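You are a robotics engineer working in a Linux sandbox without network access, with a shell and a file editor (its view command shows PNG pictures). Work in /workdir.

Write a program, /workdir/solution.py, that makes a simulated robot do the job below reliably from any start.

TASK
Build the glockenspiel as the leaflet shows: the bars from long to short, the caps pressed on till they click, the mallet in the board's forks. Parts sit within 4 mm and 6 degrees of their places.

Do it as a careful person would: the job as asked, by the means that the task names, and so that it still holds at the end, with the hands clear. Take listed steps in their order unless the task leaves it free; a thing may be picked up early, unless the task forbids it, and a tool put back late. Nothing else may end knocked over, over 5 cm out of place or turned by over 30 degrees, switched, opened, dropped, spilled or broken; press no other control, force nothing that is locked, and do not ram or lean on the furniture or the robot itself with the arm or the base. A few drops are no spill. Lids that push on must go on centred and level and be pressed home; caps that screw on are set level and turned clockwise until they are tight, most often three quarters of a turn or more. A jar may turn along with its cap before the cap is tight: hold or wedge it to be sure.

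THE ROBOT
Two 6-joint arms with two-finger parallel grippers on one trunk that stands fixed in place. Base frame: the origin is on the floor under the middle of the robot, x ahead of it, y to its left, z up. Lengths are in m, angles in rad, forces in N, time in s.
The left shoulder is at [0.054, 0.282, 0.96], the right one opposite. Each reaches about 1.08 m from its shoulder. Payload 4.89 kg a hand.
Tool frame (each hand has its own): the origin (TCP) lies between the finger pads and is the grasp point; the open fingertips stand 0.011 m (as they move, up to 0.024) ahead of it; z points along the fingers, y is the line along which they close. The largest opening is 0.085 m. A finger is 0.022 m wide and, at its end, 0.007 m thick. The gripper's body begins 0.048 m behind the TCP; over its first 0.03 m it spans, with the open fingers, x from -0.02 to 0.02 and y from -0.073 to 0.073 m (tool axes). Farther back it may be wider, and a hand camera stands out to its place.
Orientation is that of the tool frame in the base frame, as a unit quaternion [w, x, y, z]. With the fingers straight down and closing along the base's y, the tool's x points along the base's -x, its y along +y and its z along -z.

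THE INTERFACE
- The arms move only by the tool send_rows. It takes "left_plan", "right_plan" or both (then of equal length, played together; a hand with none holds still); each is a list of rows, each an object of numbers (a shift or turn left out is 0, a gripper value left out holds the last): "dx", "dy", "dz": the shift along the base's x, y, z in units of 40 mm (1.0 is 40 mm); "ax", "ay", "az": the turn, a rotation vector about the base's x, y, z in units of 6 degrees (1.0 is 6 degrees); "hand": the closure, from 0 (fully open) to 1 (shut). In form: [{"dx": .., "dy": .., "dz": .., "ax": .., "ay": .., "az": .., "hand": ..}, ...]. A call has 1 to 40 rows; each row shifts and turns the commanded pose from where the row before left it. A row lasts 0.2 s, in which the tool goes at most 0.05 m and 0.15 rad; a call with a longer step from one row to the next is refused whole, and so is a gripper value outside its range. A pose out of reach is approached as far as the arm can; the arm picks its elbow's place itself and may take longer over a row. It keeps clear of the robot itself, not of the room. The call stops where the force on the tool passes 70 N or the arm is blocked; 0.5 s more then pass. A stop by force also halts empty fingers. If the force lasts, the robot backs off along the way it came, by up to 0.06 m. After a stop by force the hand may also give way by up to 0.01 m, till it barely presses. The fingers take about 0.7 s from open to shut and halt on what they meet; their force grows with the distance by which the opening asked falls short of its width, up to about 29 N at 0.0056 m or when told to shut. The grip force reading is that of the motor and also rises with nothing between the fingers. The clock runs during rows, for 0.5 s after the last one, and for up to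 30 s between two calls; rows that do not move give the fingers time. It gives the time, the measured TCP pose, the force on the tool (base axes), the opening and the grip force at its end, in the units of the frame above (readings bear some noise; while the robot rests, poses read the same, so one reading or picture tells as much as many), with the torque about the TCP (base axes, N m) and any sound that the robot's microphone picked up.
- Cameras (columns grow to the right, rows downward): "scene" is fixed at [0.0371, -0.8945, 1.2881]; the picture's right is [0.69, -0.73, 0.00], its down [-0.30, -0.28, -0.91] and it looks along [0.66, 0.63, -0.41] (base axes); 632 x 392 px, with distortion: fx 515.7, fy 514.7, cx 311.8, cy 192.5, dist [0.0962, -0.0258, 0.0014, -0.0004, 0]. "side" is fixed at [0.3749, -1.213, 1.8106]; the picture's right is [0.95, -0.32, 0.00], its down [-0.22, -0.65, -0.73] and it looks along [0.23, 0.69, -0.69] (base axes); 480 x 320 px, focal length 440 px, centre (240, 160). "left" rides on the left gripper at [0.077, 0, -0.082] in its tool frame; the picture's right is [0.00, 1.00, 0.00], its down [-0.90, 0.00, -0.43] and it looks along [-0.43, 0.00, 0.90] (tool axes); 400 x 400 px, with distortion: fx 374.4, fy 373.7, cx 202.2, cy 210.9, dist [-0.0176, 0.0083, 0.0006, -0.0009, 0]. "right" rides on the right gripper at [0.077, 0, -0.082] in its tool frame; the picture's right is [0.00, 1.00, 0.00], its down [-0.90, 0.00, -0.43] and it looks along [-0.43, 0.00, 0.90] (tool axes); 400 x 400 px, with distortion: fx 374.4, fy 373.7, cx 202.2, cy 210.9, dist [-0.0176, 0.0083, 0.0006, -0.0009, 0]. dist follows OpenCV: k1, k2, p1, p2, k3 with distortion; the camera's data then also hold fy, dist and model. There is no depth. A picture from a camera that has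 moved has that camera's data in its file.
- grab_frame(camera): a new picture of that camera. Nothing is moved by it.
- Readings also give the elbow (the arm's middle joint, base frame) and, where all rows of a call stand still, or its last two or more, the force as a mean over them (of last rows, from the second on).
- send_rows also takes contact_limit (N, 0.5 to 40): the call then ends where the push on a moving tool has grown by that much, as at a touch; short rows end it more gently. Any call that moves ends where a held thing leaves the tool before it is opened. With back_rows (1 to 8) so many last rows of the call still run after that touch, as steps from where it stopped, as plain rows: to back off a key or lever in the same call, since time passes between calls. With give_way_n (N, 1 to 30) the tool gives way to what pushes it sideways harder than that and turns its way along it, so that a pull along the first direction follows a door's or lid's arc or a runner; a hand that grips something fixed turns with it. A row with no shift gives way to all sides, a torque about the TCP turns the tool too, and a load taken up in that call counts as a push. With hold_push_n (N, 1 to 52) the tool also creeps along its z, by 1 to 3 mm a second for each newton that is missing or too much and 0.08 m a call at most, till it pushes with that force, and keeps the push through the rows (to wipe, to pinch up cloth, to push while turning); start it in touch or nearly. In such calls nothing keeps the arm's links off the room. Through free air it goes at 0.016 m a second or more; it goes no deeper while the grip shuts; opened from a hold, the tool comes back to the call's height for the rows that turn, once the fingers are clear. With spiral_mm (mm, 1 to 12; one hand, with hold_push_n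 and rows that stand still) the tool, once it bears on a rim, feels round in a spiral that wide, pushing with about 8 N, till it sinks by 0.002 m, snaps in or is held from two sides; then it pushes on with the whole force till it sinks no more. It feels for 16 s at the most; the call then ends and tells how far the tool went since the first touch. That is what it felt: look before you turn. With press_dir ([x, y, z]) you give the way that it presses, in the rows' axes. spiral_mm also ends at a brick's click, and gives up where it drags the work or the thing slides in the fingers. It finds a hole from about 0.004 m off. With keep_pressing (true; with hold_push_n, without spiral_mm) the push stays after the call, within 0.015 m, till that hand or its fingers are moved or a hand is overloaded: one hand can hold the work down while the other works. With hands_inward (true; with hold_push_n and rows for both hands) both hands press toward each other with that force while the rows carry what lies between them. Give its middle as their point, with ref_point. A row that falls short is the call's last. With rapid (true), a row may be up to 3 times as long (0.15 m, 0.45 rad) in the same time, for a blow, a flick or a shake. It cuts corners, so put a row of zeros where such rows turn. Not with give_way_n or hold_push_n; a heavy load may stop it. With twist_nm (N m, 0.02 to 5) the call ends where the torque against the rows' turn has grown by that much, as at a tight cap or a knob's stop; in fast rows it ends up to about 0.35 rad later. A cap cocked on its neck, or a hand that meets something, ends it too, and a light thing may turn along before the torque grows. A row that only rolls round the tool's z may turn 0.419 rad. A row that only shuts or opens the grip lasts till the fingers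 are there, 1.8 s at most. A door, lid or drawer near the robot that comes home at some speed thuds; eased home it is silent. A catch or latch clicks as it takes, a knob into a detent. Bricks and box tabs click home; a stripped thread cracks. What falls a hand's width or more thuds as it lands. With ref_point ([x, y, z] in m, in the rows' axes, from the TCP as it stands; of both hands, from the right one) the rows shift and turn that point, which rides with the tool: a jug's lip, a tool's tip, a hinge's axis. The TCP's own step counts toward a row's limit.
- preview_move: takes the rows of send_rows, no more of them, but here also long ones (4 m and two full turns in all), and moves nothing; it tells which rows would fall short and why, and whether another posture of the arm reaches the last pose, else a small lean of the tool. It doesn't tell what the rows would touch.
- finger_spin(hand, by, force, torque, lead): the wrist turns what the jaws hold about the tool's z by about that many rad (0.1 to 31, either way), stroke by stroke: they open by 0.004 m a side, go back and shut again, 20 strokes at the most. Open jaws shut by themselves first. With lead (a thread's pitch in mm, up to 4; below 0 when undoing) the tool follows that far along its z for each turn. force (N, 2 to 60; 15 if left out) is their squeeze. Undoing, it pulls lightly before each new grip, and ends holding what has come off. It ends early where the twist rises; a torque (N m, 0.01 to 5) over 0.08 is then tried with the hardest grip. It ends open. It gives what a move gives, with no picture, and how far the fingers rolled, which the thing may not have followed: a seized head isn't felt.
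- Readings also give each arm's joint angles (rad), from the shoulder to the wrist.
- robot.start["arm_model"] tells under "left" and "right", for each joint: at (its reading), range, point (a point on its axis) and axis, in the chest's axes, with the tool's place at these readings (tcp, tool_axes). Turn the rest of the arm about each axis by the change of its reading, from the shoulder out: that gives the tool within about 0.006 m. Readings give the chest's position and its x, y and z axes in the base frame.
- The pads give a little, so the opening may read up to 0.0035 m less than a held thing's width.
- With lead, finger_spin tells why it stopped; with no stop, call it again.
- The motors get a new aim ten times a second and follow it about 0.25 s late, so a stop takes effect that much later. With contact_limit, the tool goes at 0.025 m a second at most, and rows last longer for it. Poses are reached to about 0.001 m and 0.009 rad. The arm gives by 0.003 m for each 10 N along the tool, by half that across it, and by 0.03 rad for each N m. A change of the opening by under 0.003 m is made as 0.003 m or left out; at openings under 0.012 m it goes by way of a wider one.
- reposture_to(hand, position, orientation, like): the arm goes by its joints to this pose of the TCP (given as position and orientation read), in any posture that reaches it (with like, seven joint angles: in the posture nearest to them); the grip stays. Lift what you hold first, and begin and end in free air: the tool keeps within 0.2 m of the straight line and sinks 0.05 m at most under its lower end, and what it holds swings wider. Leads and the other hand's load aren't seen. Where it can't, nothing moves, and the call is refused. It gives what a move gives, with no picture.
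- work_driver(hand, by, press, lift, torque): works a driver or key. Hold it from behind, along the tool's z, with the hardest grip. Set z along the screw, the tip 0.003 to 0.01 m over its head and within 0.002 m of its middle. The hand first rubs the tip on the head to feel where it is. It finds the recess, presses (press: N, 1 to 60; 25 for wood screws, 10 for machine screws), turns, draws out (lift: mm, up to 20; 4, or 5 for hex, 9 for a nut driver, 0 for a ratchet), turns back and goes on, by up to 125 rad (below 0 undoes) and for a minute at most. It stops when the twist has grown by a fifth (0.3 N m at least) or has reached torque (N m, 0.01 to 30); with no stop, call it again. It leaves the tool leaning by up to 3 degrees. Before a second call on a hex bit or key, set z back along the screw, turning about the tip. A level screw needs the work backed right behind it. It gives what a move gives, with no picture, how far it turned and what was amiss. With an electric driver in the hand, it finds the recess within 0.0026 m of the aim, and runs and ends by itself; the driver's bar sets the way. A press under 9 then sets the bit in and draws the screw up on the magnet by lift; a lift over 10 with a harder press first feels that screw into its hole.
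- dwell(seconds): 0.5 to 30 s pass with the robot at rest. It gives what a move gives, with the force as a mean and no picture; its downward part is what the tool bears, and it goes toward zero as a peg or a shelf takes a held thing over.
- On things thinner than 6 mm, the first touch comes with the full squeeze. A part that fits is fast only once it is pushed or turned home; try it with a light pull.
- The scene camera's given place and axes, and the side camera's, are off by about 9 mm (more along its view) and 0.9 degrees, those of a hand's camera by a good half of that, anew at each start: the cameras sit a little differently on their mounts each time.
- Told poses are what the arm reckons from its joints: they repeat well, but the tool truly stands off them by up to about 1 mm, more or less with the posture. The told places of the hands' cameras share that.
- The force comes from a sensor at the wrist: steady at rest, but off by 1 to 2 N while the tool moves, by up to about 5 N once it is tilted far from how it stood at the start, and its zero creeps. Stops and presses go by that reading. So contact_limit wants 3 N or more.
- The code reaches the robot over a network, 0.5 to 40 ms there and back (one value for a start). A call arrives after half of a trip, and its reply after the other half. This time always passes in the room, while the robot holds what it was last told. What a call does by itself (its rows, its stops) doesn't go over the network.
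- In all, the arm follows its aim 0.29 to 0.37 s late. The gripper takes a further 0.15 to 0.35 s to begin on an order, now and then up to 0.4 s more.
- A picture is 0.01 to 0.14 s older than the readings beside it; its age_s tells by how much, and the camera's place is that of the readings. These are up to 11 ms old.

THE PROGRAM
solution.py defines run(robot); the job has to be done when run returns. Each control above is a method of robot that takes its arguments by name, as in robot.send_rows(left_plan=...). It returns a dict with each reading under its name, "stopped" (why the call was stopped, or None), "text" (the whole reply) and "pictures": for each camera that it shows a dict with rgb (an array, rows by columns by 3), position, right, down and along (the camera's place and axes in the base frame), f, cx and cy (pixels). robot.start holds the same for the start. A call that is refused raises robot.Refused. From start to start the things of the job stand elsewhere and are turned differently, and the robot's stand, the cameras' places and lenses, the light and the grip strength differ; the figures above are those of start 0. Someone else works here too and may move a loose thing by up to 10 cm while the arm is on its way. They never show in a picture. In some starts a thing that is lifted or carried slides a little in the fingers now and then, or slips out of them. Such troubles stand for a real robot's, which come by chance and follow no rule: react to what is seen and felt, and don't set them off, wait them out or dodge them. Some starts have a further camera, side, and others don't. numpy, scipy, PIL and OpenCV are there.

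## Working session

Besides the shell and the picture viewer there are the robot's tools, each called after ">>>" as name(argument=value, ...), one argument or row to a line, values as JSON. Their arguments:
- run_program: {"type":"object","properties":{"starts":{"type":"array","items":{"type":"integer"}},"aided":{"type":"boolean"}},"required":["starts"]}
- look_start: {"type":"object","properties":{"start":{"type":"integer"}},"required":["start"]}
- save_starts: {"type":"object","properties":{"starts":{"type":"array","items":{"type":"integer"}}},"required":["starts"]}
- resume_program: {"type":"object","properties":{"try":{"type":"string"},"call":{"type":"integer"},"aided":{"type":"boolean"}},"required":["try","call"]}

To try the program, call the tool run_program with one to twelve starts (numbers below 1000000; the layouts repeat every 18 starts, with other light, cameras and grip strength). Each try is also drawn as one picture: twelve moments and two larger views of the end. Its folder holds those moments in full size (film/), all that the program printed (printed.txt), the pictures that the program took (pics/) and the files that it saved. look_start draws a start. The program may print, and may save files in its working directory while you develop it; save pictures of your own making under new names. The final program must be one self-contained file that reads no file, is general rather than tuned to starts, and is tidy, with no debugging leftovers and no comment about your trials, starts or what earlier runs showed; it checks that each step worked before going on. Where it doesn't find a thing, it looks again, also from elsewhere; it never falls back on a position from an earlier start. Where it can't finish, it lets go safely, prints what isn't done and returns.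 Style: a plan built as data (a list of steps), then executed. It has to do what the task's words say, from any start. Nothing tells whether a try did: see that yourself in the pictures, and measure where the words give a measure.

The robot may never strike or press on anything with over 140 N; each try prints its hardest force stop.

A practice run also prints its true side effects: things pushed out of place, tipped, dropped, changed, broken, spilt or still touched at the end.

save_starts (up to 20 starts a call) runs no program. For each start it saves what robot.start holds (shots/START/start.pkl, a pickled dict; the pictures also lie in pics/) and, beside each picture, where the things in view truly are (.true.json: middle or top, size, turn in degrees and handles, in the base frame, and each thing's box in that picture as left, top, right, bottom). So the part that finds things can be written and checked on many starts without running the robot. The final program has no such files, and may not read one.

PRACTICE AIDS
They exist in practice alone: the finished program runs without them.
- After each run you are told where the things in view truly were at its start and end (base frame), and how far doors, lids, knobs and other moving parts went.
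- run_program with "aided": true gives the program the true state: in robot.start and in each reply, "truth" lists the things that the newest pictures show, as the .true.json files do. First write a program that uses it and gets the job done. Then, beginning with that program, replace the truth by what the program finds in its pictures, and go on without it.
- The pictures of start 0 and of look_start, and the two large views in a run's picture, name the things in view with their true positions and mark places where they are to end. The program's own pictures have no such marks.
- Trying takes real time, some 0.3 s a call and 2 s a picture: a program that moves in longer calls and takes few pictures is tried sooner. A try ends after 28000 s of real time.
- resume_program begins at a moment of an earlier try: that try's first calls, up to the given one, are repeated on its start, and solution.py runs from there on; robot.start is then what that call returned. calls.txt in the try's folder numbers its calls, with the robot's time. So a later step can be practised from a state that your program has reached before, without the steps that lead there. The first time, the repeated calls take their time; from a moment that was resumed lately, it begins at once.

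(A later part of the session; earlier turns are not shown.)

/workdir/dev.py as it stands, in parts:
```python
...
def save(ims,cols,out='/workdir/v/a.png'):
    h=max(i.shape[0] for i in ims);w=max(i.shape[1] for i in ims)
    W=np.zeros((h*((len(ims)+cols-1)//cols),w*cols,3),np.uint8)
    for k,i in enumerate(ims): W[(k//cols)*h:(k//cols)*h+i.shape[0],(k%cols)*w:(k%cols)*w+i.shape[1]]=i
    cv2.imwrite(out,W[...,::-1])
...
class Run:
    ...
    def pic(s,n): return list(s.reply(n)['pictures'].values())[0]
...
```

View /workdir/runs/039_start148/film.png

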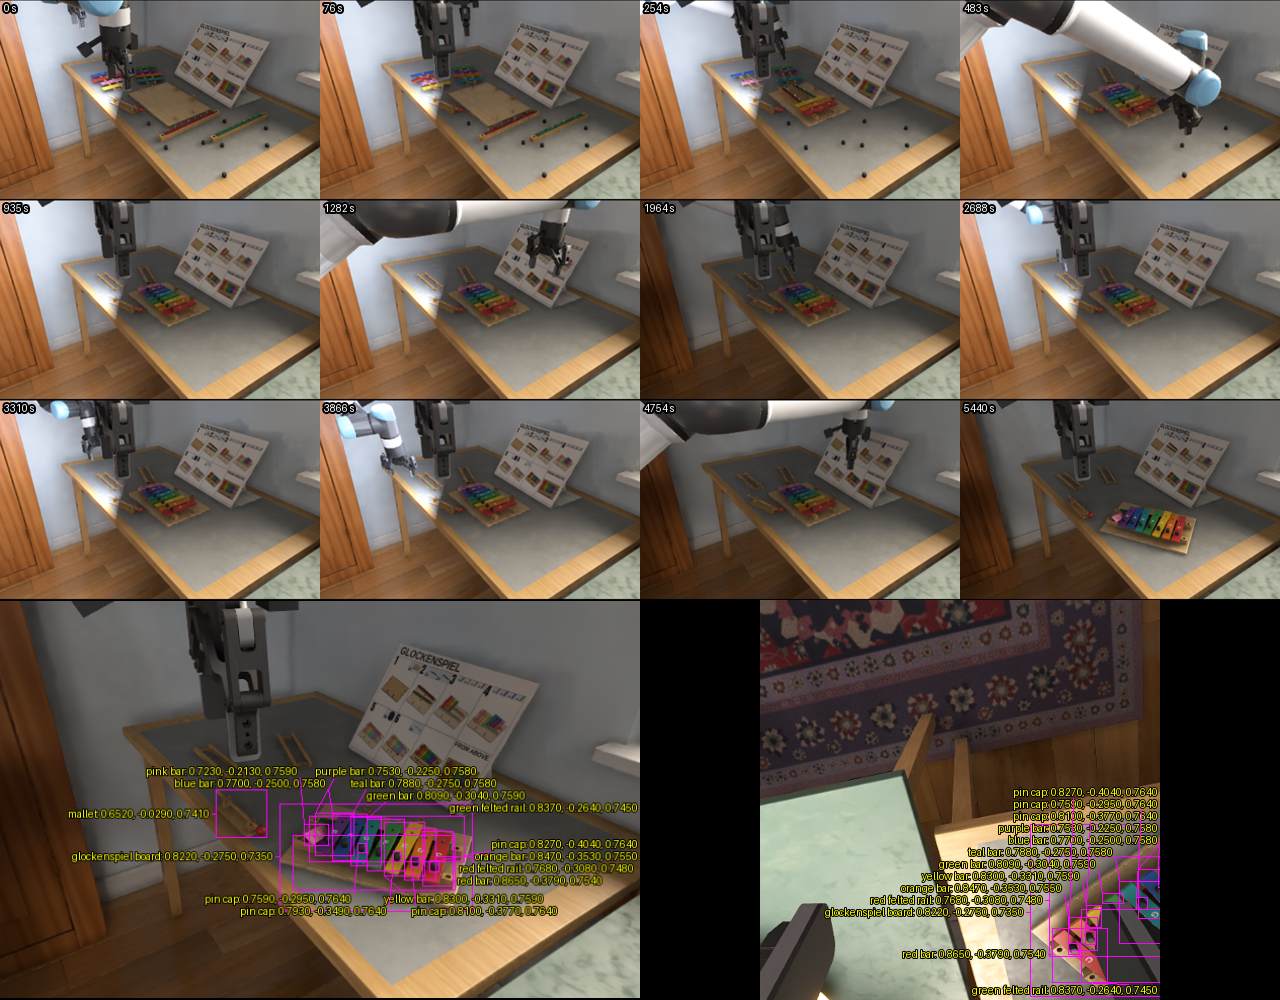

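```bash
cd /workdir && n=$(grep -n "STEP fit the pink bar's cap" runs/039_start148/log.txt | head -1 | cut -d: -f1); sed -n "$n,$((n+32))p" runs/039_start148/log.txt | cut -c1-190; cat dev.py
```

```text
STEP fit the pink bar's cap after #569
plan pink bar's cap (958.4 -506.6 719.4|y0.0 t0.0) right lean 5 cant -0 x -1 open 29 turns 345 345 0.3s
   #570 travel r n15  t887 [ 957.  -505.7  806.1] F [-0.5, 0.1, -0.4] w28.8   
  fit confirm pink bar's cap [571] (958.9 -507.6 719.2|y-15.0 t0.0) d (0.74 -0.84 0.00|0.00 -0.00 0.02) sup 1.00 n26
   #572 grab r n1  t888 [ 957.5 -506.8  777.4] F [0.1, -0.7, 0.2] w28.8   
   #573 grab r n1 {'contact_limit': 5.0} t890 [ 958.2 -507.5  747.6] F [0.1, -0.1, -0.2] w28.8   
   #574 grab r n1  t891 [ 958.2 -507.5  747.6] F [0.2, -0.2, 0.4] w12.8   
  fit see_held pink bar's cap [575] (958.6 -507.4 719.2|y-15.0 t0.1) d (-0.28 0.10 -0.03|-0.02 -0.10 0.00) sup 1.00 n8
  fit see_held pink bar's cap [575] (958.6 -507.4 719.2|y-15.0 t0.1) d (-0.28 0.10 -0.03|-0.02 -0.10 0.00) sup 1.00 n8
   #576 travel r n4  t893 [ 958.  -507.2  808.7] F [-0.2, 0.0, -0.3] w12.8   
   #577 travel r n25  t895 [ 909.7 -340.6  817.3] F [0.2, -0.8, -0.2] w0.0 the held thing left the tool;   
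TROUBLE #577 it slipped out of the fingers
   #578 travel r n11  t898 [ 725.8 -101.7  999.2] F [1.0, -0.8, 0.3] w85.2   
   #580 travel r n5  t900 [ 811.7 -143.9 1031.3] F [-0.2, 0.3, 0.1] w85.2   
   #582 travel r n7  t902 [ 858.6 -323.5 1030.1] F [-0.1, -0.1, -0.4] w85.2   
   #584 travel r n7  t904 [ 860.8 -493.9 1030.6] F [0.4, 0.3, -0.4] w85.2   
   #586 travel r n7  t906 [ 688.5 -482.7 1036.4] F [1.2, 0.1, 0.4] w85.2   
   #588 travel r n7  t908 [ 708.4 -279.8 1035.1] F [1.1, -1.1, 0.5] w85.2   
   #590 travel r n11  t911 [ 432.3 -500.  1130.7] F [0.7, 0.1, -0.2] w85.2   
   #591 travel l n17  t915 [ 707.1  -40.2 1000.9] F [-0.1, 0.3, -0.2] w85.2   
   #593 travel l n5  t917 [ 799.4   -7.4 1023.7] F [-0.8, -0.1, -0.6] w85.2   
   #595 travel l n7  t919 [ 878.6  155.3 1023.8] F [-0.5, -0.5, -0.4] w85.2   
   #597 travel l n7  t921 [ 914.4  314.5 1024. ] F [-0.7, -0.6, -0.2] w85.2   
   #599 travel l n5  t923 [ 769.7  337.1 1036.9] F [0.0, -0.2, -0.3] w85.2   
   #601 travel l n7  t925 [ 750.3  133.2 1036.4] F [-0.3, 0.1, -0.4] w85.2   
  track 18 [581, 579, 583, 589] (853.4 -84.8 719.5|y90.4 t0.2) d (0.23 0.88 0.04|-0.06 0.22 -0.03) sup 0.88
  track 18 [581, 579, 583, 589] (853.7 -84.8 719.7|y90.3 t0.2) d (0.27 0.58 0.25|0.04 0.18 -0.06) sup 0.93
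  track 18 [581, 579, 583, 589] (853.4 -84.8 719.5|y90.4 t0.2) d (0.26 0.87 0.04|-0.06 0.22 -1.64) sup 0.88
  track 18 [581, 579, 583, 589] (853.7 -84.8 719.7|y90.3 t0.2) d (0.29 0.57 0.25|0.04 0.17 -1.67) sup 0.93
  track 18 [581, 579, 583, 589] (643.3 -13.6 719.4|y17.2 t0.1) d (-0.36 -4.65 -0.07|-0.01 0.06 1.23) sup 0.09
  track 18 [581, 579, 583, 589] (643.8 -13.6 719.4|y17.1 t0.0) d (0.15 -4.75 -0.02|-0.00 0.01 1.10) sup 0.14
  fit candidates mallet [579, 581, 589] (612.7 -106.1 741.0|y-0.3 t0.0) d (-0.03 -0.32 0.03|0.00 -0.01 -0.27) sup 1.00 n105
  fit candidates mallet [579] (450.1 -200.2 740.9|y-1.3 t0.0) d (-3.67 -1.48 0.01|-0.00 -0.00 -1.31) sup 0.57 n9
import zlib,glob,pickle,json,os,sys
import numpy as np,cv2
exec(compile(''.join(open(f).read() for f in sorted(glob.glob('/workdir/src/*.py'))),'joined','exec'))
MOUNT=np.eye(4); MOUNT[:3,:3]=Rotation.from_matrix(np.array([[0,1,0],[-0.903,0,-0.43],[-0.43,0,0.903]]).T).as_matrix(); MOUNT[:3,3]=[0.077,0,-0.082]
def mkview(d,cam,w=0.085): return View(d,cam).behind([(told_pose(d)@inverse(MOUNT),b) for b in finger_boxes(w)])
def draw(view,items,sc=3,mask=False,reach=2,crop=None):
    im=cv2.resize(np.ascontiguousarray(view.picture['rgb']),None,fx=sc,fy=sc,interpolation=cv2.INTER_CUBIC)
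    f=lambda p:tuple(int(round(x)) for x in np.clip((p+0.5)*sc-0.5,-5000,5000))
    fr=view.free
    if mask:
        cs,_=cv2.findContours(cv2.resize((fr<0.5).astype(np.uint8),None,fx=sc,fy=sc,interpolation=cv2.INTER_NEAREST),cv2.RETR_LIST,cv2.CHAIN_APPROX_SIMPLE); cv2.drawContours(im,cs,-1,(0,255,255),1)
    for ol,fp in items:
        eye=apply(inverse(fp),view.eye)
        for s in ol:
            for P,T,N,c in s.edges(eye):
                for a,b in zip(view.project(apply(fp,P-T*0.0005)),view.project(apply(fp,P+T*0.0005))): cv2.line(im,f(a),f(b),(0,255,0),1)
        if reach:
            for p in sight(view,ol,fp,reach).pixels: cv2.circle(im,f(p),1,(255,0,255),-1)
    if crop is not None:
        x0,y0,x1,y1=[int(c*sc) for c in crop]; im=im[y0:y1,x0:x1]
    return im
def save(ims,cols,out='/workdir/v/a.png'):
    h=max(i.shape[0] for i in ims);w=max(i.shape[1] for i in ims)
    W=np.zeros((h*((len(ims)+cols-1)//cols),w*cols,3),np.uint8)
    for k,i in enumerate(ims): W[(k//cols)*h:(k//cols)*h+i.shape[0],(k%cols)*w:(k%cols)*w+i.shape[1]]=i
    cv2.imwrite(out,W[...,::-1])
def fmt(T): return '(%.1f %.1f %.1f | yaw %.2f tilt %.2f)'%(*(T[:3,3]*1000),np.degrees(yaw_of(T)),np.degrees(tilt_of(T)))
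def fd(d): return '(%.2f %.2f %.2f | %.2f %.2f %.2f)'%(*(d[:3]*1000),*np.degrees(d[3:]))

def deser(o): return [globals()[n](**{k:(deser(v) if k=='outline' else list(zip(*v)) if k=='hiders' else v) for k,v in d.items()}) for n,d in o]
class Run:
    def __init__(s,name):
        s.dir=sorted(glob.glob('/workdir/runs/%s*'%name))[0]; s.start,s.rec=pickle.load(open(s.dir+'/rec.pkl','rb'))
        s.fits=pickle.load(open(s.dir+'/fits.pkl','rb')) if os.path.exists(s.dir+'/fits.pkl') else []
        ps=sorted([f for f in glob.glob(s.dir+'/pics/*.png') if not os.path.basename(f).startswith('000_')],key=lambda f:int(os.path.basename(f).split('_')[0]))
        gs=[i+1 for i,c in enumerate(s.rec) if c[2]['pictures']]; s.png=dict(zip(gs,ps[-len(gs):]))
    def reply(s,n):
        r=dict(s.rec[n-1][2]); r['pictures']={c:dict(p,rgb=cv2.imread(s.png[n])[...,::-1].copy()) for c,p in r['pictures'].items()}; return r
    def pic(s,n): return list(s.reply(n)['pictures'].values())[0]
    def fit(s,n,who=None,k=-1):
        d=[f for f in s.fits if f['n']==n and (who is None or f['who']==who)][k]; return s.mk(d)
    def mk(s,d,ol=True):
        vs=[]
        for c,off,g,fr in d['views']:
            v=View(s.pic(c),Camera(off,g)); v.free=np.unpackbits(np.frombuffer(zlib.decompress(fr),np.uint8))[:v.free.size].reshape(v.free.shape).astype(np.float32); vs.append(v)
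        f=Fit(deser(d['outline']) if ol else None,d['guess'],d['slack'],vs,None,d['pose'],d['count'],d['count'],d['count']/max(d['sup'],1e-3))
        f.kids=[(deser(o),p) for o,p in d.get('kids',[])]; return f
class Fake:
    Refused=KeyError
    def __init__(s,run): s.run=run; s.n=0; s.start=run.start
    def __getattr__(s,name):
        def call(**k):
            s.n+=1
            if s.n>len(s.run.rec) or s.run.rec[s.n-1][0]!=name: raise StopIteration('replay diverged at %d'%s.n)
            return s.run.reply(s.n)
        return call
@dataclass
class Disc:
    centre: tuple
    radius: float
    cue: str = "dark"
    def edges(self, eye): yield arc(np.array(self.centre), self.radius, self.cue)
```

```bash
cd /workdir && cat src/e_arms.py src/d_finding.py
```

```text
# ---------------------------------------------------------------- the arms

ROW_SHIFT, ROW_TURN, CALL_ROWS = 40 * MM, 6 * DEG, 40
FLANGE, WRIST_SIDE, WRIST_AHEAD = 0.242, 0.134, 0.1
LEAST_STRETCH, MOST_STRETCH, MOST_ROLL = 0.18, 0.808, 160 * DEG
USUAL_TABLE = 0.72  # only where the search begins: each arm measures the table's height for itself


class Trouble(Exception):
    """Something went wrong that another try may mend."""


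def between(start, end, share):
    """The pose this share of the way from one pose to another."""
    matrix = pose(turn=share * turn_of(end @ inverse(start))) @ start
    matrix[:3, 3] = start[:3, 3] + share * (end - start)[:3, 3]
    return matrix


def rows_between(start, end, pace):
    """Rows that lead straight from one pose to another; at pace 1 they are as long as is still smooth."""
    shift, turn = (end - start)[:3, 3] / ROW_SHIFT, turn_of(end @ inverse(start)) / ROW_TURN
    count = int(max(np.linalg.norm(shift), np.linalg.norm(turn) / 1.25) / pace) + 1
    return [dict(zip(("dx", "dy", "dz", "ax", "ay", "az"), (np.r_[shift, turn] / count).tolist()))] * count


class Arm:
    """One arm with its gripper and camera."""

    def __init__(self, robot, side):
        self.robot, self.side, self.reading = robot, side, robot.start
        self.sign = 1 if side == "left" else -1
        self.base = np.add(robot.start["chest position"], robot.start["arm_model"][side]["point"][0])
        self.camera, self.table = Camera(), USUAL_TABLE
        self.snapped = self.bumped = False
        self.mount = inverse(self.tool) @ told_pose(robot.start["pictures"][side])

    def read(self, name):
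        return self.reading[f"{self.side}_{name}"]

    @property
    def tool(self):
        return pose(self.read("position"), Rotation.from_quat(np.roll(self.read("orientation"), -1)).as_rotvec())

    @property
    def opening(self):
        return self.read("width")

    def posture(self, tool):
        """How far the arm is stretched, and its wrist rolled, with the tool at this pose."""
        wrist = tool[:3, 3] - FLANGE * tool[:3, 2] - self.base
        swing = np.arctan2(wrist[1], wrist[0]) + self.sign * np.arcsin(min(1, WRIST_SIDE / np.hypot(*wrist[:2])))
        link = unit(np.cross(tool[:3, 2], heading(swing + np.pi / 2)))
        forearm_end = wrist - WRIST_AHEAD * link
        stretch = np.hypot(forearm_end @ heading(swing), forearm_end[2])
        return stretch, np.arctan2(link @ tool[:3, 1], -link @ tool[:3, 0])

    def reaches(self, tool):
        stretch, roll = self.posture(tool)
        return LEAST_STRETCH < stretch < MOST_STRETCH and abs(roll) < MOST_ROLL

    def bearing(self, place):
        return np.arctan2(*(place - self.base)[1::-1])

    def send(self, rows, **options):
        """Play the rows; tells why they were stopped, if they were."""
        for first in range(0, len(rows), CALL_ROWS):
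            plan = {f"{self.side}_plan": rows[first:first + CALL_ROWS]}
            self.reading = self.robot.send_rows(**plan, **options)
            self.snapped |= any(sound in str(self.reading.get("heard")) for sound in ("snap", "click"))
            if self.reading["stopped"]:
                self.bumped |= "passed its limit" in self.reading["stopped"]
                return self.reading["stopped"]
        return None

    def move(self, *poses, pace=1.0, opening=None, **options):
        """Go straight from pose to pose, setting the opening on the way if one is given; after a bump, by feel."""
        if self.bumped:
            options.setdefault("contact_limit", 15.0)
        rows = [row for leg in zip((self.tool, *poses), poses) for row in rows_between(*leg, pace)]
        if opening is not None:
            rows[0] = {**rows[0], "hand": 1 - opening / FULL_OPENING}
        return self.send(rows, **options)

    def grip(self, opening):
        self.send([{"hand": 1 - opening / FULL_OPENING}])

    def look(self):
        picture = self.robot.grab_frame(camera=self.side)["pictures"][self.side]
        return View(picture, self.camera).behind([(self.tool, box) for box in finger_boxes(self.opening)])

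    def settle(self, target, points):
        """Go to the target, and anew from above till these points of the tool's frame are right over their places."""
        self.move(target, pace=0.4)
        for _ in range(5):
            if apart(apply(self.tool, points), apply(target, points)).max() < 0.45 * MM:
                return
            aim = between(self.tool, target, 0.7)
            self.move(raised(aim, 8 * MM) @ pose(turn=np.array([0.7, 0.7, 1.2]) * DEG), aim, pace=0.12)

    def parking(self, swing):
        """A pose close to the arm's base and high up, in this direction or farther out."""
        swing = self.sign * max(self.sign * swing, 5 * DEG)
        return shifted(stance(swing), self.base + 0.38 * heading(swing) + 0.17 * UP)

    def viewpoint(self, target, distance, yaw, lean, cant=0.0):
        """The tool pose at which the camera has the target in the clear middle of its picture."""
        tool = stance(yaw, lean, cant)
        return shifted(tool, target - apply(tool @ self.mount, (0, -0.08 * distance, distance)))


# ---------------------------------------------------------------- finding parts

def top_view(views, cue, centre, reach, cell):
    """A level grid round `centre`, and the cue on it as the views show it; near views count most."""
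    ticks = np.arange(-reach, reach, cell)
    grid = centre + np.stack([*np.meshgrid(ticks, ticks), np.zeros((len(ticks),) * 2)], -1)
    total, weight = np.zeros((2, *grid.shape[:2]), np.float32)
    for view in views:
        pixels = view.project(grid)
        share = sample(view.free, pixels) / np.sum((grid - view.eye) ** 2, axis=-1) ** 3
        total += share * sample(view.cue(cue), pixels)
        weight += share
    return grid, total / np.maximum(weight, 1e-3)


def stencil(patch, yaw, cell):
    """Weights that take the mean over a rim round a patch from the mean over the patch."""
    rim = max(6 * MM, patch.width / 12)
    count = int(np.hypot(patch.length / 2 + rim, patch.width / 2 + rim) / cell) + 2
    x, y = np.meshgrid(*[np.arange(-count, count + 1) * cell] * 2)
    along, across = x * np.cos(yaw) + y * np.sin(yaw), y * np.cos(yaw) - x * np.sin(yaw)
    if patch.length == patch.width:
        beyond = np.hypot(x, y) - patch.width / 2
    else:
        beyond = np.maximum(np.abs(along) - patch.length / 2, np.abs(across) - patch.width / 2)
    inner, outer = ramp(-beyond, -cell / 2, cell / 2), (beyond > rim / 3) * (beyond < rim * 4 / 3)
    return np.float32(inner / inner.sum() - outer / outer.sum())


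def spot(patch, views, centre, reach, most=3, least=None):
    """The poses round `centre`, at its height, at which the patch shows best in the views."""
    cell = np.clip(reach / 230, 1.5 * MM, 3 * MM) if patch.width < 0.1 else 4 * MM
    grid, image = top_view(views, patch.colour, centre + patch.height * UP, reach, cell)
    best, best_yaw = np.full(image.shape, -1, np.float32), np.zeros(image.shape)
    for yaw in np.arange(0, np.pi, 4 * DEG) if patch.length > patch.width else [0.0]:
        score = cv2.filter2D(image, -1, stencil(patch, yaw, cell), borderType=cv2.BORDER_CONSTANT)
        best_yaw[score > best] = yaw
        best = np.maximum(best, score)
    poses = []
    while len(poses) < most and best.max() > (least or patch.least):
        peak = np.unravel_index(best.argmax(), best.shape)
        poses.append(level(grid[peak] - patch.height * UP, best_yaw[peak]))
        best[apart(grid, grid[peak]) < max(patch.width, patch.length / 4)] = -1
    return poses


def match(outline, frame, views):
    """Score (0 to 1) and pose for that level shift of the outline which lays it best on edges of any kind.

    The views may disagree by a millimetre or two.
    """
    ticks = np.arange(-14, 14.1, 0.5) * MM
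    shifts = np.stack([*np.meshgrid(ticks, ticks), np.zeros((len(ticks),) * 2)], -1)
    total, count = np.zeros(shifts.shape[:2], np.float32), 0
    for view in views:
        score = np.zeros_like(total)
        eye = apply(inverse(frame), view.eye)
        for points, directions, _, _ in (edge for shape in outline for edge in shape.edges(eye)):
            if len(points):
                places = apply(frame, points)
                pixels = view.project(places + shifts.reshape(-1, 1, 3))
                along = unit(view.project(apply(frame, points + 1e-4 * directions)) - view.project(places))
                by_x, by_y = (sample(image, pixels) for image in view.gradient)
                across, lengthwise = (np.linalg.norm(by_x * x[:, None] + by_y * y[:, None], axis=2)
                                      for x, y in ((along[:, 1], -along[:, 0]), along.T))
                score += ramp(across - 1.5 * lengthwise, 0, 0.08).sum(1).reshape(score.shape)
                count += len(points)
        total += cv2.blur(cv2.dilate(score, cv2.getStructuringElement(cv2.MORPH_ELLIPSE, (9, 9))), (3, 3))
    return total.max() / max(count, 45), shifted(frame, shifts[total >= 0.99 * total.max()].mean(0))


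def showing(views, place, most=3):
    """The nearest of the views that have this place in their picture, or nearly; all from one camera."""
    def off_middle(view):
        return np.abs(view.project(place) - view.middle)

    views = [view for view in views if np.all(off_middle(view) < 1.1 * view.middle)]
    views.sort(key=lambda view: np.linalg.norm(view.eye - place) + off_middle(view).max() / 3000)
    return [view for view in views if view.camera is views[0].camera][:most]


def aim_stick(fit, swing, tilt=0.0, bias=0.0):
    """Swing and tilt a mallet's fit about its ball, by up to so much, to where the stick's two flanks show best.

    The whole swing costs the share `bias` of its score. A ball with no stick to be seen loses its support.
    """
    turns = [(0, pitch, yaw) for yaw in np.arange(-swing, swing, DEG / 4)
             for pitch in np.arange(-tilt, tilt + 1e-6, DEG / 2)]
    ball, ahead = apply(fit.pose, BALL), Rotation.from_rotvec(turns).apply((1, 0, 0))[:, None] @ fit.pose[:3, :3].T
    axis = ball - np.arange(14, 192, 3)[:, None] * MM * ahead
    score = np.zeros(len(turns))
    for view in fit.views:
        aside = unit(np.cross(ahead, view.eye - ball))
        step = max(0.5 * MM, np.linalg.norm(view.eye - ball) / view.focal[0])
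        image = np.log(cv2.GaussianBlur(view.rgb, (0, 0), 0.6) + 0.03)
        contrast = 1.0
        for side in (-1, 1):
            inner, outer = (sample(image, view.project(axis + side * (STICK_RADIUS + out) * aside))
                            for out in (-step, step))
            contrast *= np.sqrt(np.minimum(np.linalg.norm(cv2.blur(outer - inner, (7, 1)), axis=2), 0.4))
        wood_or_glare = np.maximum(view.cue("wood"), ramp(view.rgb.min(2), 0.8, 0.9))
        score += np.mean(sample(wood_or_glare * view.free, view.project(axis)) * contrast, axis=1) / len(fit.views)
    best = np.argmax(score * (1 - bias * np.linalg.norm(turns, axis=1) / swing))
    fit.pose = fit.pose @ pose(BALL, turns[best]) @ pose(-BALL)
    fit.found *= ramp(score[best], 0.02, 0.08)


def shows_letter(bar_pose, view):
    """Tells whether a bar has its white letter up, or else so much glare that none could be seen."""
    grid = mm(*[[(x, y, BAR_TOP) for x in np.arange(-9, 9.1, 0.5)] for y in np.arange(-7, 7.1, 0.5)])
    white = sample(view.rgb.min(2), view.project(apply(bar_pose, grid)))
    strokes = cv2.morphologyEx(np.log(white + 0.05), cv2.MORPH_TOPHAT, np.ones((9, 9)))
    return np.percentile(strokes, 92) > 0.16 or np.median(white) > 0.7


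def tint(cap_pose, views):
    """How much colour the views show where a cap's middle would be; a cap has next to none."""
    ring = apply(cap_pose, CAP_MIDDLE) + arc(0, 3 * MM, "dark")[0]
    return np.median([sample(view.hsv[1], view.project(ring)[None]) for view in views])


def hole_end(cap_pose, views):
    """A cap's pose with its hole at the right end, going by the end that the views show better."""
    def facings(frame):
        return [max(1e-9, -unit(apply(inverse(frame), view.eye))[2] - 0.25) for view in views]

    def darkness(radius):
        ring = apply(shown, arc(0, radius, "dark")[0])
        shades = [sample(view.cue("dark"), view.project(ring)[None]).mean() for view in views]
        return np.average(shades, weights=facings(shown))

    other, shown = sorted((cap_pose, tipped(cap_pose, np.pi)), key=lambda frame: sum(facings(frame)))
    return shown if darkness(MM) - darkness(3.8 * MM) > 0.3 else other


def forks_ahead(board, views):
    """The board's pose, turned half round if its forks are on the other side."""
    def roughness(frame):
        places = apply(frame, mm(*[[(x + dx, FORK_Y + dy, BOARD_TOP) for dx, dy in product(range(-11, 12), repeat=2)]
                                   for x in (-FORK_X, FORK_X)]))
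        values = []
        for view in views:
            pixels = view.project(places)
            clear = sample(view.free, pixels).min(1) > 0.5
            values += list(sample(view.cue("dark"), pixels).std(1)[clear])
        return np.median(values) if values else 0.0

    return max((turned(board, turn) for turn in HALF_TURNS), key=roughness)


def standing_points(first, second):
    """Places of the marks that two views have in common."""
    sift = cv2.SIFT_create(contrastThreshold=0.02)
    images = [cv2.resize(view.picture["rgb"], None, fx=2, fy=2, interpolation=cv2.INTER_CUBIC)
              for view in (first, second)]
    marks = [sift.detectAndCompute(image, None) for image in images]
    if min(len(points) for points, _ in marks) < 10:
        return np.zeros((0, 3))
    pairs = [(a.queryIdx, a.trainIdx) for a, b in cv2.BFMatcher().knnMatch(marks[0][1], marks[1][1], k=2)
             if a.distance < 0.75 * b.distance]
    rays = [view.rays(np.array([points[pair[k]].pt for pair in pairs]).reshape(-1, 2) / 2 - 0.25)
            for k, (view, (points, _)) in enumerate(zip((first, second), marks))]
    across, base = np.cross(*rays), second.eye - first.eye
    depth = np.sum(np.cross(base, rays[1]) * across, axis=1) / np.sum(across ** 2, axis=1)
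    sound = (np.abs(unit(across) @ base) < 3 * MM) & (depth > 0.2) & (depth < 1.0)
    return (first.eye + depth[:, None] * rays[0])[sound]


def leaflet_room(points, table):
    """The room of the sheet on which most of these points lie, down to the table."""
    points = points[points[:, 2] > table + 30 * MM]
    if len(points) < 20:
        return []
    triples = points[np.random.default_rng(0).integers(len(points), size=(200, 3))]
    normals = unit(np.cross(triples[:, 1] - triples[:, 0], triples[:, 2] - triples[:, 0]))
    near = np.abs(np.einsum("tpk,tk->tp", points - triples[:, :1], normals)) < 5 * MM
    sheet = points[near[(near.sum(1) * normals.any(1)).argmax()]]
    normal = np.linalg.svd(sheet - sheet.mean(0), full_matrices=False)[2][2]
    normal *= -np.sign(normal @ (sheet.mean(0) * (1, 1, 0)))
    across = unit(np.cross(UP, normal))
    frame = pose(sheet.mean(0))
    frame[:3, :3] = np.c_[across, np.cross(normal, across), normal]
    low, high = (np.percentile(apply(inverse(frame), sheet), share, axis=0) for share in (0.5, 99.5))
    foot = (table - frame[2, 3]) / frame[2, 1]
    margin = 20 * MM
    return [(frame, np.array([(low[0] - margin, high[0] + margin), (foot - 0.05, high[1] + margin), (-0.1, 2 * MM)]))]
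```

```bash
cd /workdir && cat > t70.py <<'E'
from dev import *
r=Run('039_start148')
ns=[n for n in sorted(r.png) if 578<n<604]
print(ns)
ims=[]
for n in ns:
    im=r.pic(n)['rgb'].copy(); 
    im=np.clip(255*(im/255.)**0.7,0,255).astype(np.uint8)
    cv2.putText(im,str(n),(5,15),0,0.5,(255,255,0),1); ims.append(im)
save(ims,4)
E
python3 t70.py
```

```text
[579, 581, 583, 585, 587, 589, 592, 594, 596, 598, 600, 602]
```

View /workdir/v/a.png

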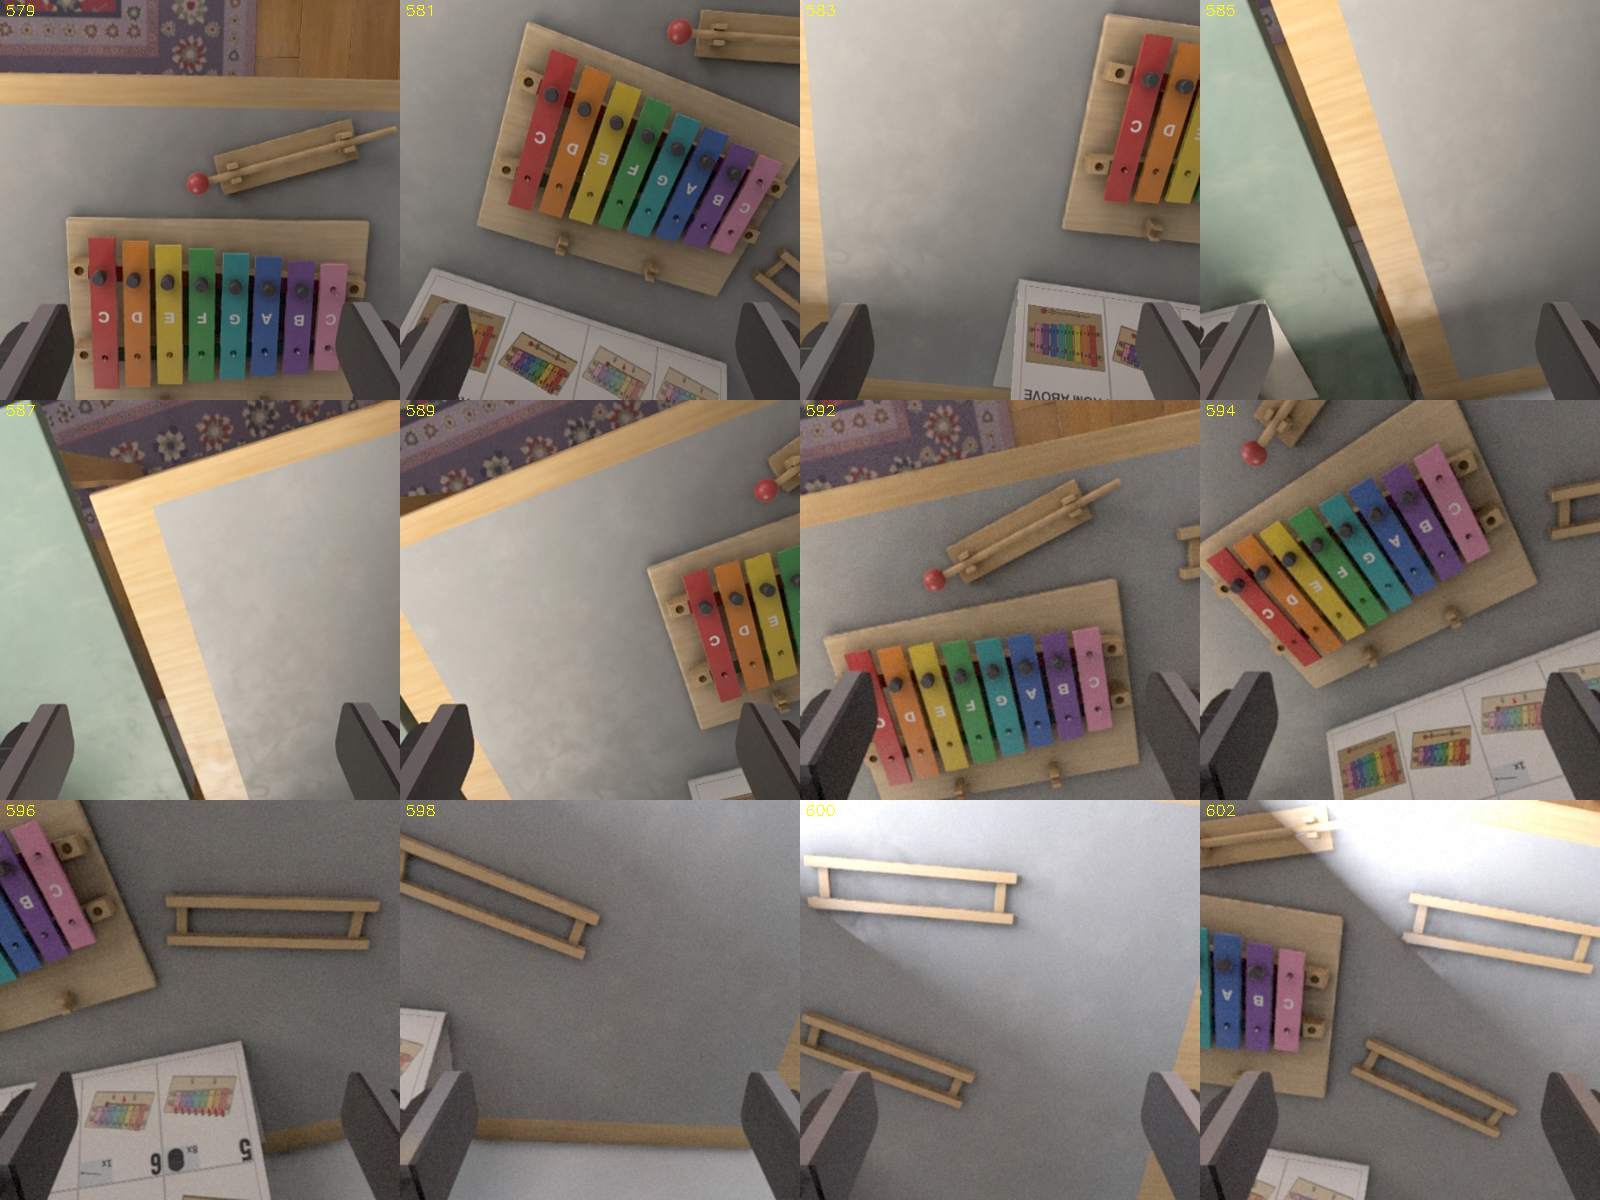

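```bash
cd /workdir && cp solution.py /tmp/keep_solution.py && cat > solution.py <<'E'
def run(robot):
    r = robot.dwell(seconds=1)
    for c in ("scene","right"):
        r = robot.grab_frame(camera=c)
        for t in r.get("truth", []):
            if 'cap' in t['name']: print(c, t['name'], t['centre'], t.get('tilt'))
E
sed -n 575,582p runs/039_start148/calls.txt | cut -c1-120
```

```text
575 891.2 s grab_frame
576 892.8 s send_rows
577 895.0 s send_rows
578 897.8 s send_rows
579 897.9 s grab_frame
580 899.6 s send_rows
581 899.6 s grab_frame
582 901.7 s send_rows
```

>>> resume_program(
  try="039_start148",
  call=581,
  aided=true,
)

```text
start 148: the program ran to its end; ended at 901 s after 3 calls; force stops 0; side effects: none; picture: runs/040_start148/film.png
truly, at the start (base frame, m): glockenspiel board middle [0.856, -0.088, 0.735], turned 90.0 degrees; red felted rail middle [0.821, -0.284, 0.739], turned 2.0 degrees; green felted rail middle [0.965, -0.393, 0.736], turned -1.0 degrees; red bar middle [0.732, 0.267, 0.734], turned -90.0 degrees; orange bar middle [0.924, 0.18, 0.734], turned -109.0 degrees; yellow bar middle [0.731, 0.157, 0.734], turned -90.0 degrees; green bar middle [0.96, 0.284, 0.734], turned -109.0 degrees; teal bar middle [0.906, 0.128, 0.734], turned -109.0 degrees; blue bar middle [0.732, 0.322, 0.734], turned -90.0 degrees; purple bar middle [0.942, 0.232, 0.734], turned -109.0 degrees; pink bar middle [0.731, 0.212, 0.734], turned -90.0 degrees; mallet middle [0.679, -0.019, 0.741], turned -74.0 degrees; pin cap middle [0.668, -0.334, 0.726], turned -75.0 degrees; pin cap middle [0.789, -0.383, 0.726], turned -106.0 degrees; pin cap middle [0.832, -0.428, 0.726], turned 32.0 degrees; pin cap middle [0.694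, -0.187, 0.726], turned -60.0 degrees
truly, at the end (base frame, m): glockenspiel board middle [0.855, -0.086, 0.735], turned 90.0 degrees; red felted rail middle [0.799, -0.086, 0.748], turned 87.0 degrees; green felted rail middle [0.874, -0.085, 0.745], turned 93.0 degrees; red bar middle [0.836, -0.198, 0.753], turned -90.0 degrees; orange bar middle [0.836, -0.165, 0.753], turned -90.0 degrees; yellow bar middle [0.836, -0.133, 0.753], turned -89.0 degrees; green bar middle [0.835, -0.101, 0.753], turned -89.0 degrees; teal bar middle [0.836, -0.069, 0.753], turned -90.0 degrees; blue bar middle [0.835, -0.038, 0.753], turned -90.0 degrees; purple bar middle [0.836, -0.005, 0.753], turned -90.0 degrees; pink bar middle [0.835, 0.026, 0.753], turned -90.0 degrees; mallet middle [0.679, -0.019, 0.741], turned -74.0 degrees; pin cap middle [0.795, -0.166, 0.763], turned -30.0 degrees; pin cap middle [0.796, -0.134, 0.763], turned -61.0 degrees; pin cap middle [0.8, -0.07, 0.763], turned 110.0 degrees; pin cap middle [0.793, -0.198, 0.763], turned -45.0 degrees
scene pin cap [0.795, -0.166, 0.763] 0
scene pin cap [0.796, -0.134, 0.763] 0
scene pin cap [0.8, -0.07, 0.763] 0
scene pin cap [0.793, -0.198, 0.763] 0
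right pin cap [0.795, -0.166, 0.763] 0
right pin cap [0.796, -0.134, 0.763] 0
right pin cap [0.8, -0.07, 0.763] 0
right pin cap [0.793, -0.198, 0.763] 0
```

```bash
cd /workdir && ls runs/040_start148/pics runs/040_start148/film | head -40; python3 - <<'E'
import cv2,glob,numpy as np
fs=sorted(glob.glob('/workdir/runs/040_start148/pics/*scene.png'))
im=cv2.imread(fs[-1]); print(fs, im.shape)
im=np.clip(255*(im/255.)**0.6,0,255).astype(np.uint8)
cv2.imwrite('/workdir/v/a.png',cv2.resize(im,None,fx=2.4,fy=2.4,interpolation=cv2.INTER_CUBIC))
E
```

```text
runs/040_start148/film:
00_0s.png
01_38s.png
02_63s.png
03_128s.png
04_178s.png
05_225s.png
06_314s.png
07_390s.png
08_540s.png
09_746s.png
10_836s.png
11_901s.png

runs/040_start148/pics:
633_right.json
633_right.png
635_scene.json
635_scene.png
636_right.json
636_right.png
['/workdir/runs/040_start148/pics/635_scene.png'] (392, 632, 3)
```

View /workdir/v/a.png

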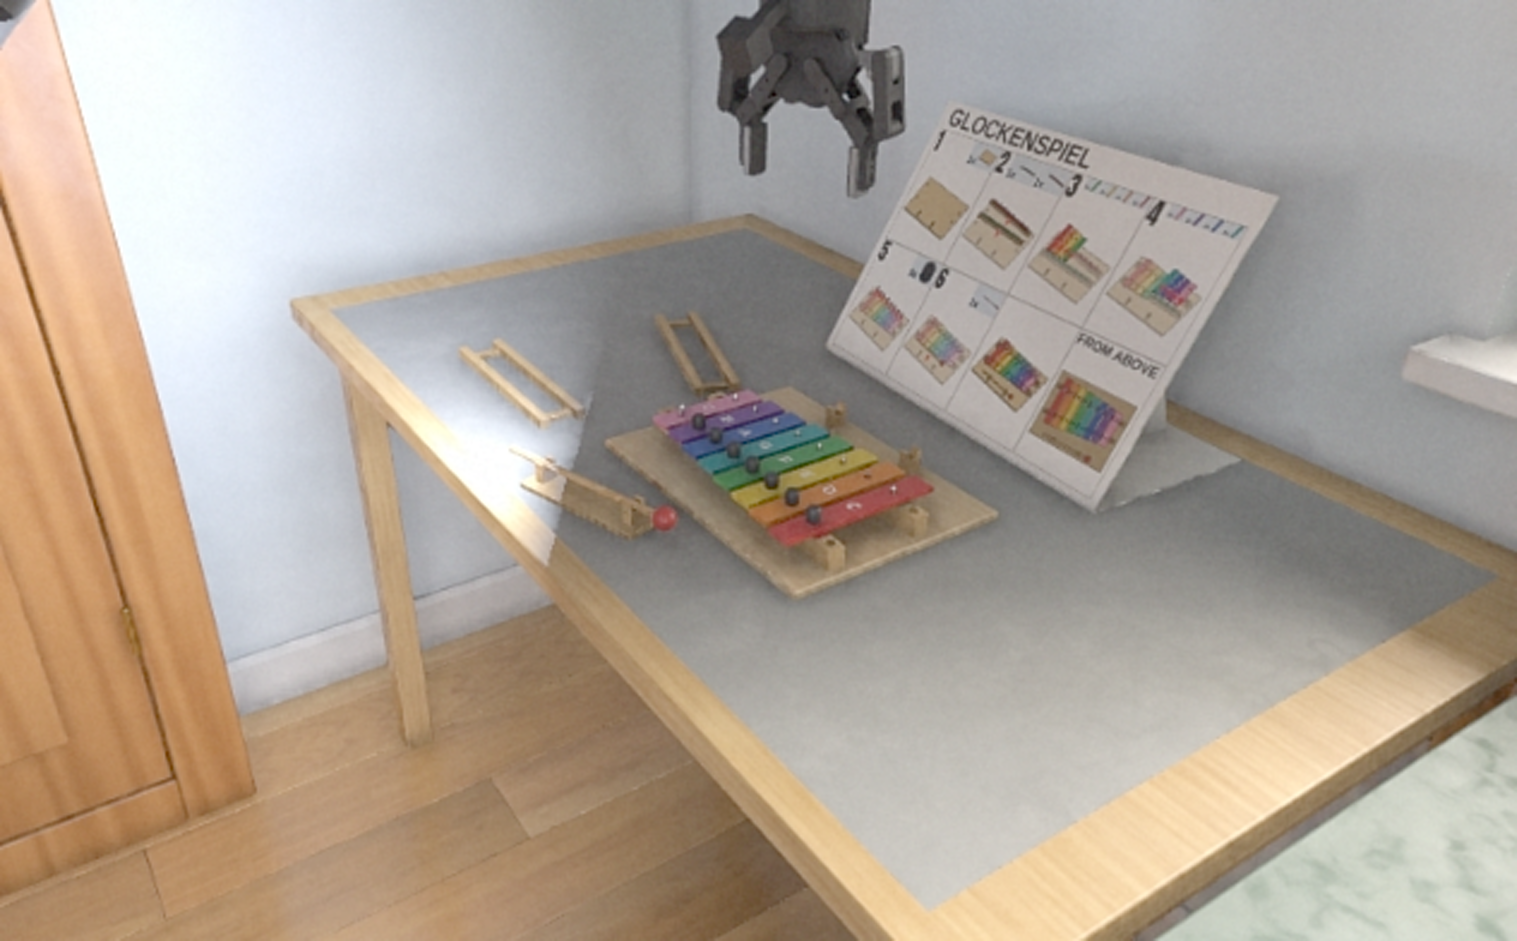

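```bash
cd /workdir && cat mkresume.py build.py d_near.py; cat src/f_grasps.py
```

```text
import sys,pickle,glob,os
d=glob.glob('/workdir/runs/%s*'%sys.argv[1])[0]; S=pickle.load(open(d+'/states.pkl','rb'))[sys.argv[2].split('>')[0]]; st,rec=pickle.load(open(d+'/rec.pkl','rb'))
A=pickle.load(open(d+'/states.pkl','rb'))
st=dict(st); st['pictures']={c:{k:v for k,v in p.items() if k!='rgb'} for c,p in st['pictures'].items()}
last=[r for n,k,r in rec[:S['n']] if n!='grab_frame'][-1]
open('/workdir/d_resume.py','w').write("""
_S,_ST,_LAST=_pk.loads(%r)
_mp=make_plan; _bi=Bench.__init__
def _binit(b,robot):
    now=robot.start; robot.start=_ST; _bi(b,robot)
    for p,v in zip([b.board]+b.parts,_S['parts']): p.pose,p.fitted,p.clicked,p.rack_pose,p.handled=(*v,False)[:5]
    for a,v in zip(b.arms,_S['arms']): a.camera.offset,a.camera.gains,a.table,a.base,a.mount=v; a.reading=now if 'left_position' in now else _LAST
    b.leaflet=_S['leaflet']; b.stands=_S.get('stands',[c.pose[:3,3] for c in b.loose_caps if c.pose is not None]); b.busy=None if _S['busy'] is None else b.arms[_S['busy']]
Bench.__init__=_binit
def make_plan(*a):
    P=_mp(*a); W=[s.words for s in P]; k=W.index(%r); return P[k:k+%d]
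"""%(pickle.dumps((S,st,last)),sys.argv[2].split('>')[-1],int(sys.argv[3]) if len(sys.argv)>3 else 99))
os.system('cd /workdir && python3 build.py d_log.py d_resume.py '+' '.join(sys.argv[4:])); print(os.path.basename(d),'call',S['n']+len(open(d+'/calls.txt').read().strip().split(chr(10)))-len(rec))
import glob,sys
s=''.join(open(f).read() for f in sorted(glob.glob('/workdir/src/*.py')))
for f in sys.argv[1:]: s+='\n\n'+open(f).read()
open('/workdir/solution.py','w').write(s)
def run(robot):
    bench=Bench(robot); bench.park_all(); out=open('near.txt','w')
    for arm in bench.arms:
        for bearing in (-60,-20,10,40,80):
            b=arm.sign*bearing*DEG
            for lean,roll,z in ((0,0,.755),(15,0,.755),(-10,0,.755),(5,75,.755),(5,-75,.755),(15,0,.84),(25,0,.95),(-15,30,1.0)):
                row=[]
                for r in (0.42,0.38,0.35,0.32,0.29):
                    tool=shifted(stance(b+(roll+20*arm.sign)*DEG,lean*DEG),np.r_[(arm.base+r*heading(b))[:2],z])
                    rows=rows_between(arm.tool,tool,1.0)
                    rep=robot.preview_move(**{arm.side+'_plan':rows})
                    t=rep['text']; bad='short by' in t
                    row.append('%.0f%s'%(arm.posture(tool)[0]*1000,'X' if bad else ''))
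                    if bad: row.append(t[t.index('short by')-45:][:70].replace('\n',' ')); break
                print(arm.side,bearing,lean,roll,z,*row,file=out)
        if arm.side=='left': print(rep['text'][:300])


# ---------------------------------------------------------------- choosing a grasp

LEANS = np.arange(-15, 46, 5) * DEG
CANTS = np.array([0, -6, 6, -12, 12, -17, 17, -22, 22]) * DEG
SPARES = mm(16, 9)
RELEASE_SPARE = 7 * MM
# A bar is let go this far over its seat, since the fingers are as thick as the gap to the next bar.
DROPS = {"rail": 0.0, "bar": 7.5 * MM, "cap": 0.0, "mallet": 0.5 * MM}


@dataclass
class Grasp:
    """`held` is the part's pose in the tool frame; the turns say which of its like sides is taken and seated.

    With a `path` of tool poses, the part isn't seated but laid down along it.
    """
    part: Part
    arm: Arm
    held: np.ndarray
    width: float
    opening: float
    pick_turn: float = 0.0
    seat_turn: float = 0.0
    nudge: tuple = (0, 0, 0)
    path: list = None

    @property
    def load(self):
        return self.part.room(self.held)

    @property
    def pose(self):
        """The held part's pose in the base frame."""
        return self.arm.tool @ self.held


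def grip_pose(hold, lean, cant, offset, facing, floor):
    """The tool's pose in a part's frame: the covered piece of the pads centred on it, the tips over the floor."""
    tool = stance(facing, lean, cant)
    pad = apply(tool, [(x, 0, tip_reach(hold.width) - back) for x in np.linspace(-PAD_HALF, PAD_HALF, 12)
                       for back in np.linspace(0, PAD_LENGTH, 39)])
    lowest = min(apply(tool, corners(box))[:, 2].min() for box in finger_boxes(hold.width + SPARES[-1]))
    height = max(hold.low - hold.width / 4 * abs(np.sin(cant)) - pad[:, 2].min(), floor + 1.2 * MM - lowest)
    covered = pad[pad[:, 2] + height < max(hold.high, pad[:, 2].min() + height + MM)].mean(0)
    return shifted(tool, (offset - covered[0], -covered[1], height))


def over(tool, height, load=()):
    """The tool pose, raised as far as needed to have the hand and its load at this height or above."""
    lowest = min(apply(frame, corners(box))[:, 2].min() for frame, box in carried(tool, hand_room(0) + list(load)))
    return raised(tool, max(0, height - lowest))


def crowding(tool, opening, room):
    """A cost for how near the hand comes to things; infinite if it would touch one."""
    gap = gaps(carried(tool, hand_room(opening)), room).min(0)
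    return np.inf if gap.min() < 0.3 * MM else 12 * np.sum(ramp(-gap, -6 * MM, 0) ** 2)


def pinches(tool, width, room):
    """Tells whether the fingers, shutting to this width, would take hold of something in the room."""
    jaws = np.array([(-PAD_HALF, PAD_HALF), (-width / 2 - 4 * MM, width / 2 + 4 * MM), (0, tip_reach(width))])
    return gaps([(tool, jaws)], room).min() < 0


def strain(arm, tool):
    """A cost for how awkward a pose is for the arm; infinite if it is out of reach."""
    above = raised(tool, 30 * MM)
    if not arm.reaches(above):
        return np.inf
    stretch, roll = arm.posture(above)
    near_limit = max(ramp(stretch, 0.77, MOST_STRETCH), ramp(-stretch, -0.23, -LEAST_STRETCH))
    return 60 * near_limit ** 2 + 10 * stretch + 4 * roll ** 2


def best_turn(arm, frame, turns, grip, openings, room):
    """Cost, turn and opening with which the arm gets best at a part that lies at this pose."""
    tools = [turned(frame, turn) @ grip for turn in turns]
    options = [(strain(arm, tool) + 5 * rank, turn, opening, tool)
               for turn, tool in zip(turns, tools) for rank, opening in enumerate(openings)]
    best = np.inf, None, None
    for cost, turn, opening, tool in sorted(options, key=lambda option: option[0]):
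        if cost < best[0]:
            best = min(best, (cost + crowding(tool, opening, room), turn, opening), key=lambda option: option[0])
    return best


def ways_to_hold(part):
    """The ways to hold the part, the plainest first: cost, whether it is shallow, and lean, cant, offset, facing."""
    hold, thin = part.hold, part.kind in ("bar", "mallet")
    cants, depths = (CANTS, (False, True)) if thin else (CANTS[:1], (False,))
    if part.kind == "bar" and part.handled:  # it may lie on another, which mustn't come along
        depths = (True,)
    facings = {np.pi: 0, 0.0: 20} if part.kind == "mallet" else {0.0: 0}  # the camera is best on the ball's side
    liked_lean, offset_cost = (15, 0.7) if part.kind == "bar" else (5, 0.2)
    ways = []
    for shallow, lean, cant, offset, facing in product(depths, LEANS, cants, hold.offsets, facings):
        slant = abs(lean / DEG - liked_lean)
        cost = 0.5 * slant + 0.03 * slant ** 2 + 3 * abs(cant) / DEG + offset_cost * abs(offset - hold.offsets[0]) / MM
        ways.append((cost + facings[facing] + 50 * shallow, shallow, (lean, cant, offset, facing)))
    return sorted(ways)


def plan_grasp(part, goal, arms, room):
    """The easiest grasp by which one arm can take the part and bring it to the goal; None if there is none."""
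    hold = part.hold
    best_cost, best = np.inf, None
    for (cost, shallow, way), arm in product(ways_to_hold(part), arms):
        if cost >= best_cost:
            break
        grip = grip_pose(hold, *way, floor=part.boxes[0][2, 0] if shallow else arm.table - part.pose[2, 3])
        if min(gaps([(grip, box) for box in BODY_BOXES], part.room(np.eye(4))).flat) < 2 * MM:
            continue
        seat_cost, seat_turn, _ = best_turn(arm, raised(goal, DROPS[part.kind]), hold.turns, grip,
                                            [hold.width + RELEASE_SPARE], room)
        if cost + seat_cost < best_cost:
            turns = [turn for turn in hold.turns if not pinches(turned(part.pose, turn) @ grip, hold.width, room)]
            pick_cost, pick_turn, opening = best_turn(arm, part.pose, turns, grip, hold.width + SPARES, room)
            if cost + seat_cost + pick_cost < best_cost:
                best_cost = cost + seat_cost + pick_cost
                best = Grasp(part, arm, inverse(grip), hold.width, opening, pick_turn, seat_turn)
    return best


def plan_press(top, arms, room):
    """An arm, and the pose in which its shut fingertips bear on this point: if need be, with their rim."""
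    leans = sorted(LEANS, key=lambda lean: (lean < 0, abs(lean)))
    yaws = np.array([0, 30, -30, 60, -60, 90, -90]) * DEG
    for aside, yaw, lean, arm in product(mm(0, -6, 6, -10, 10), yaws, leans, arms):
        tool = stance(arm.bearing(top) + yaw, lean)
        tool = shifted(tool, top - apply(tool, (0.8 * PAD_HALF * np.sign(lean), aside, tip_reach(0))))
        if strain(arm, tool) < 25 + 4 * yaw ** 2 and crowding(raised(tool, 3 * MM), 0, room) < np.inf:
            return arm, tool
    raise Trouble("no hand gets at the cap's top")
```

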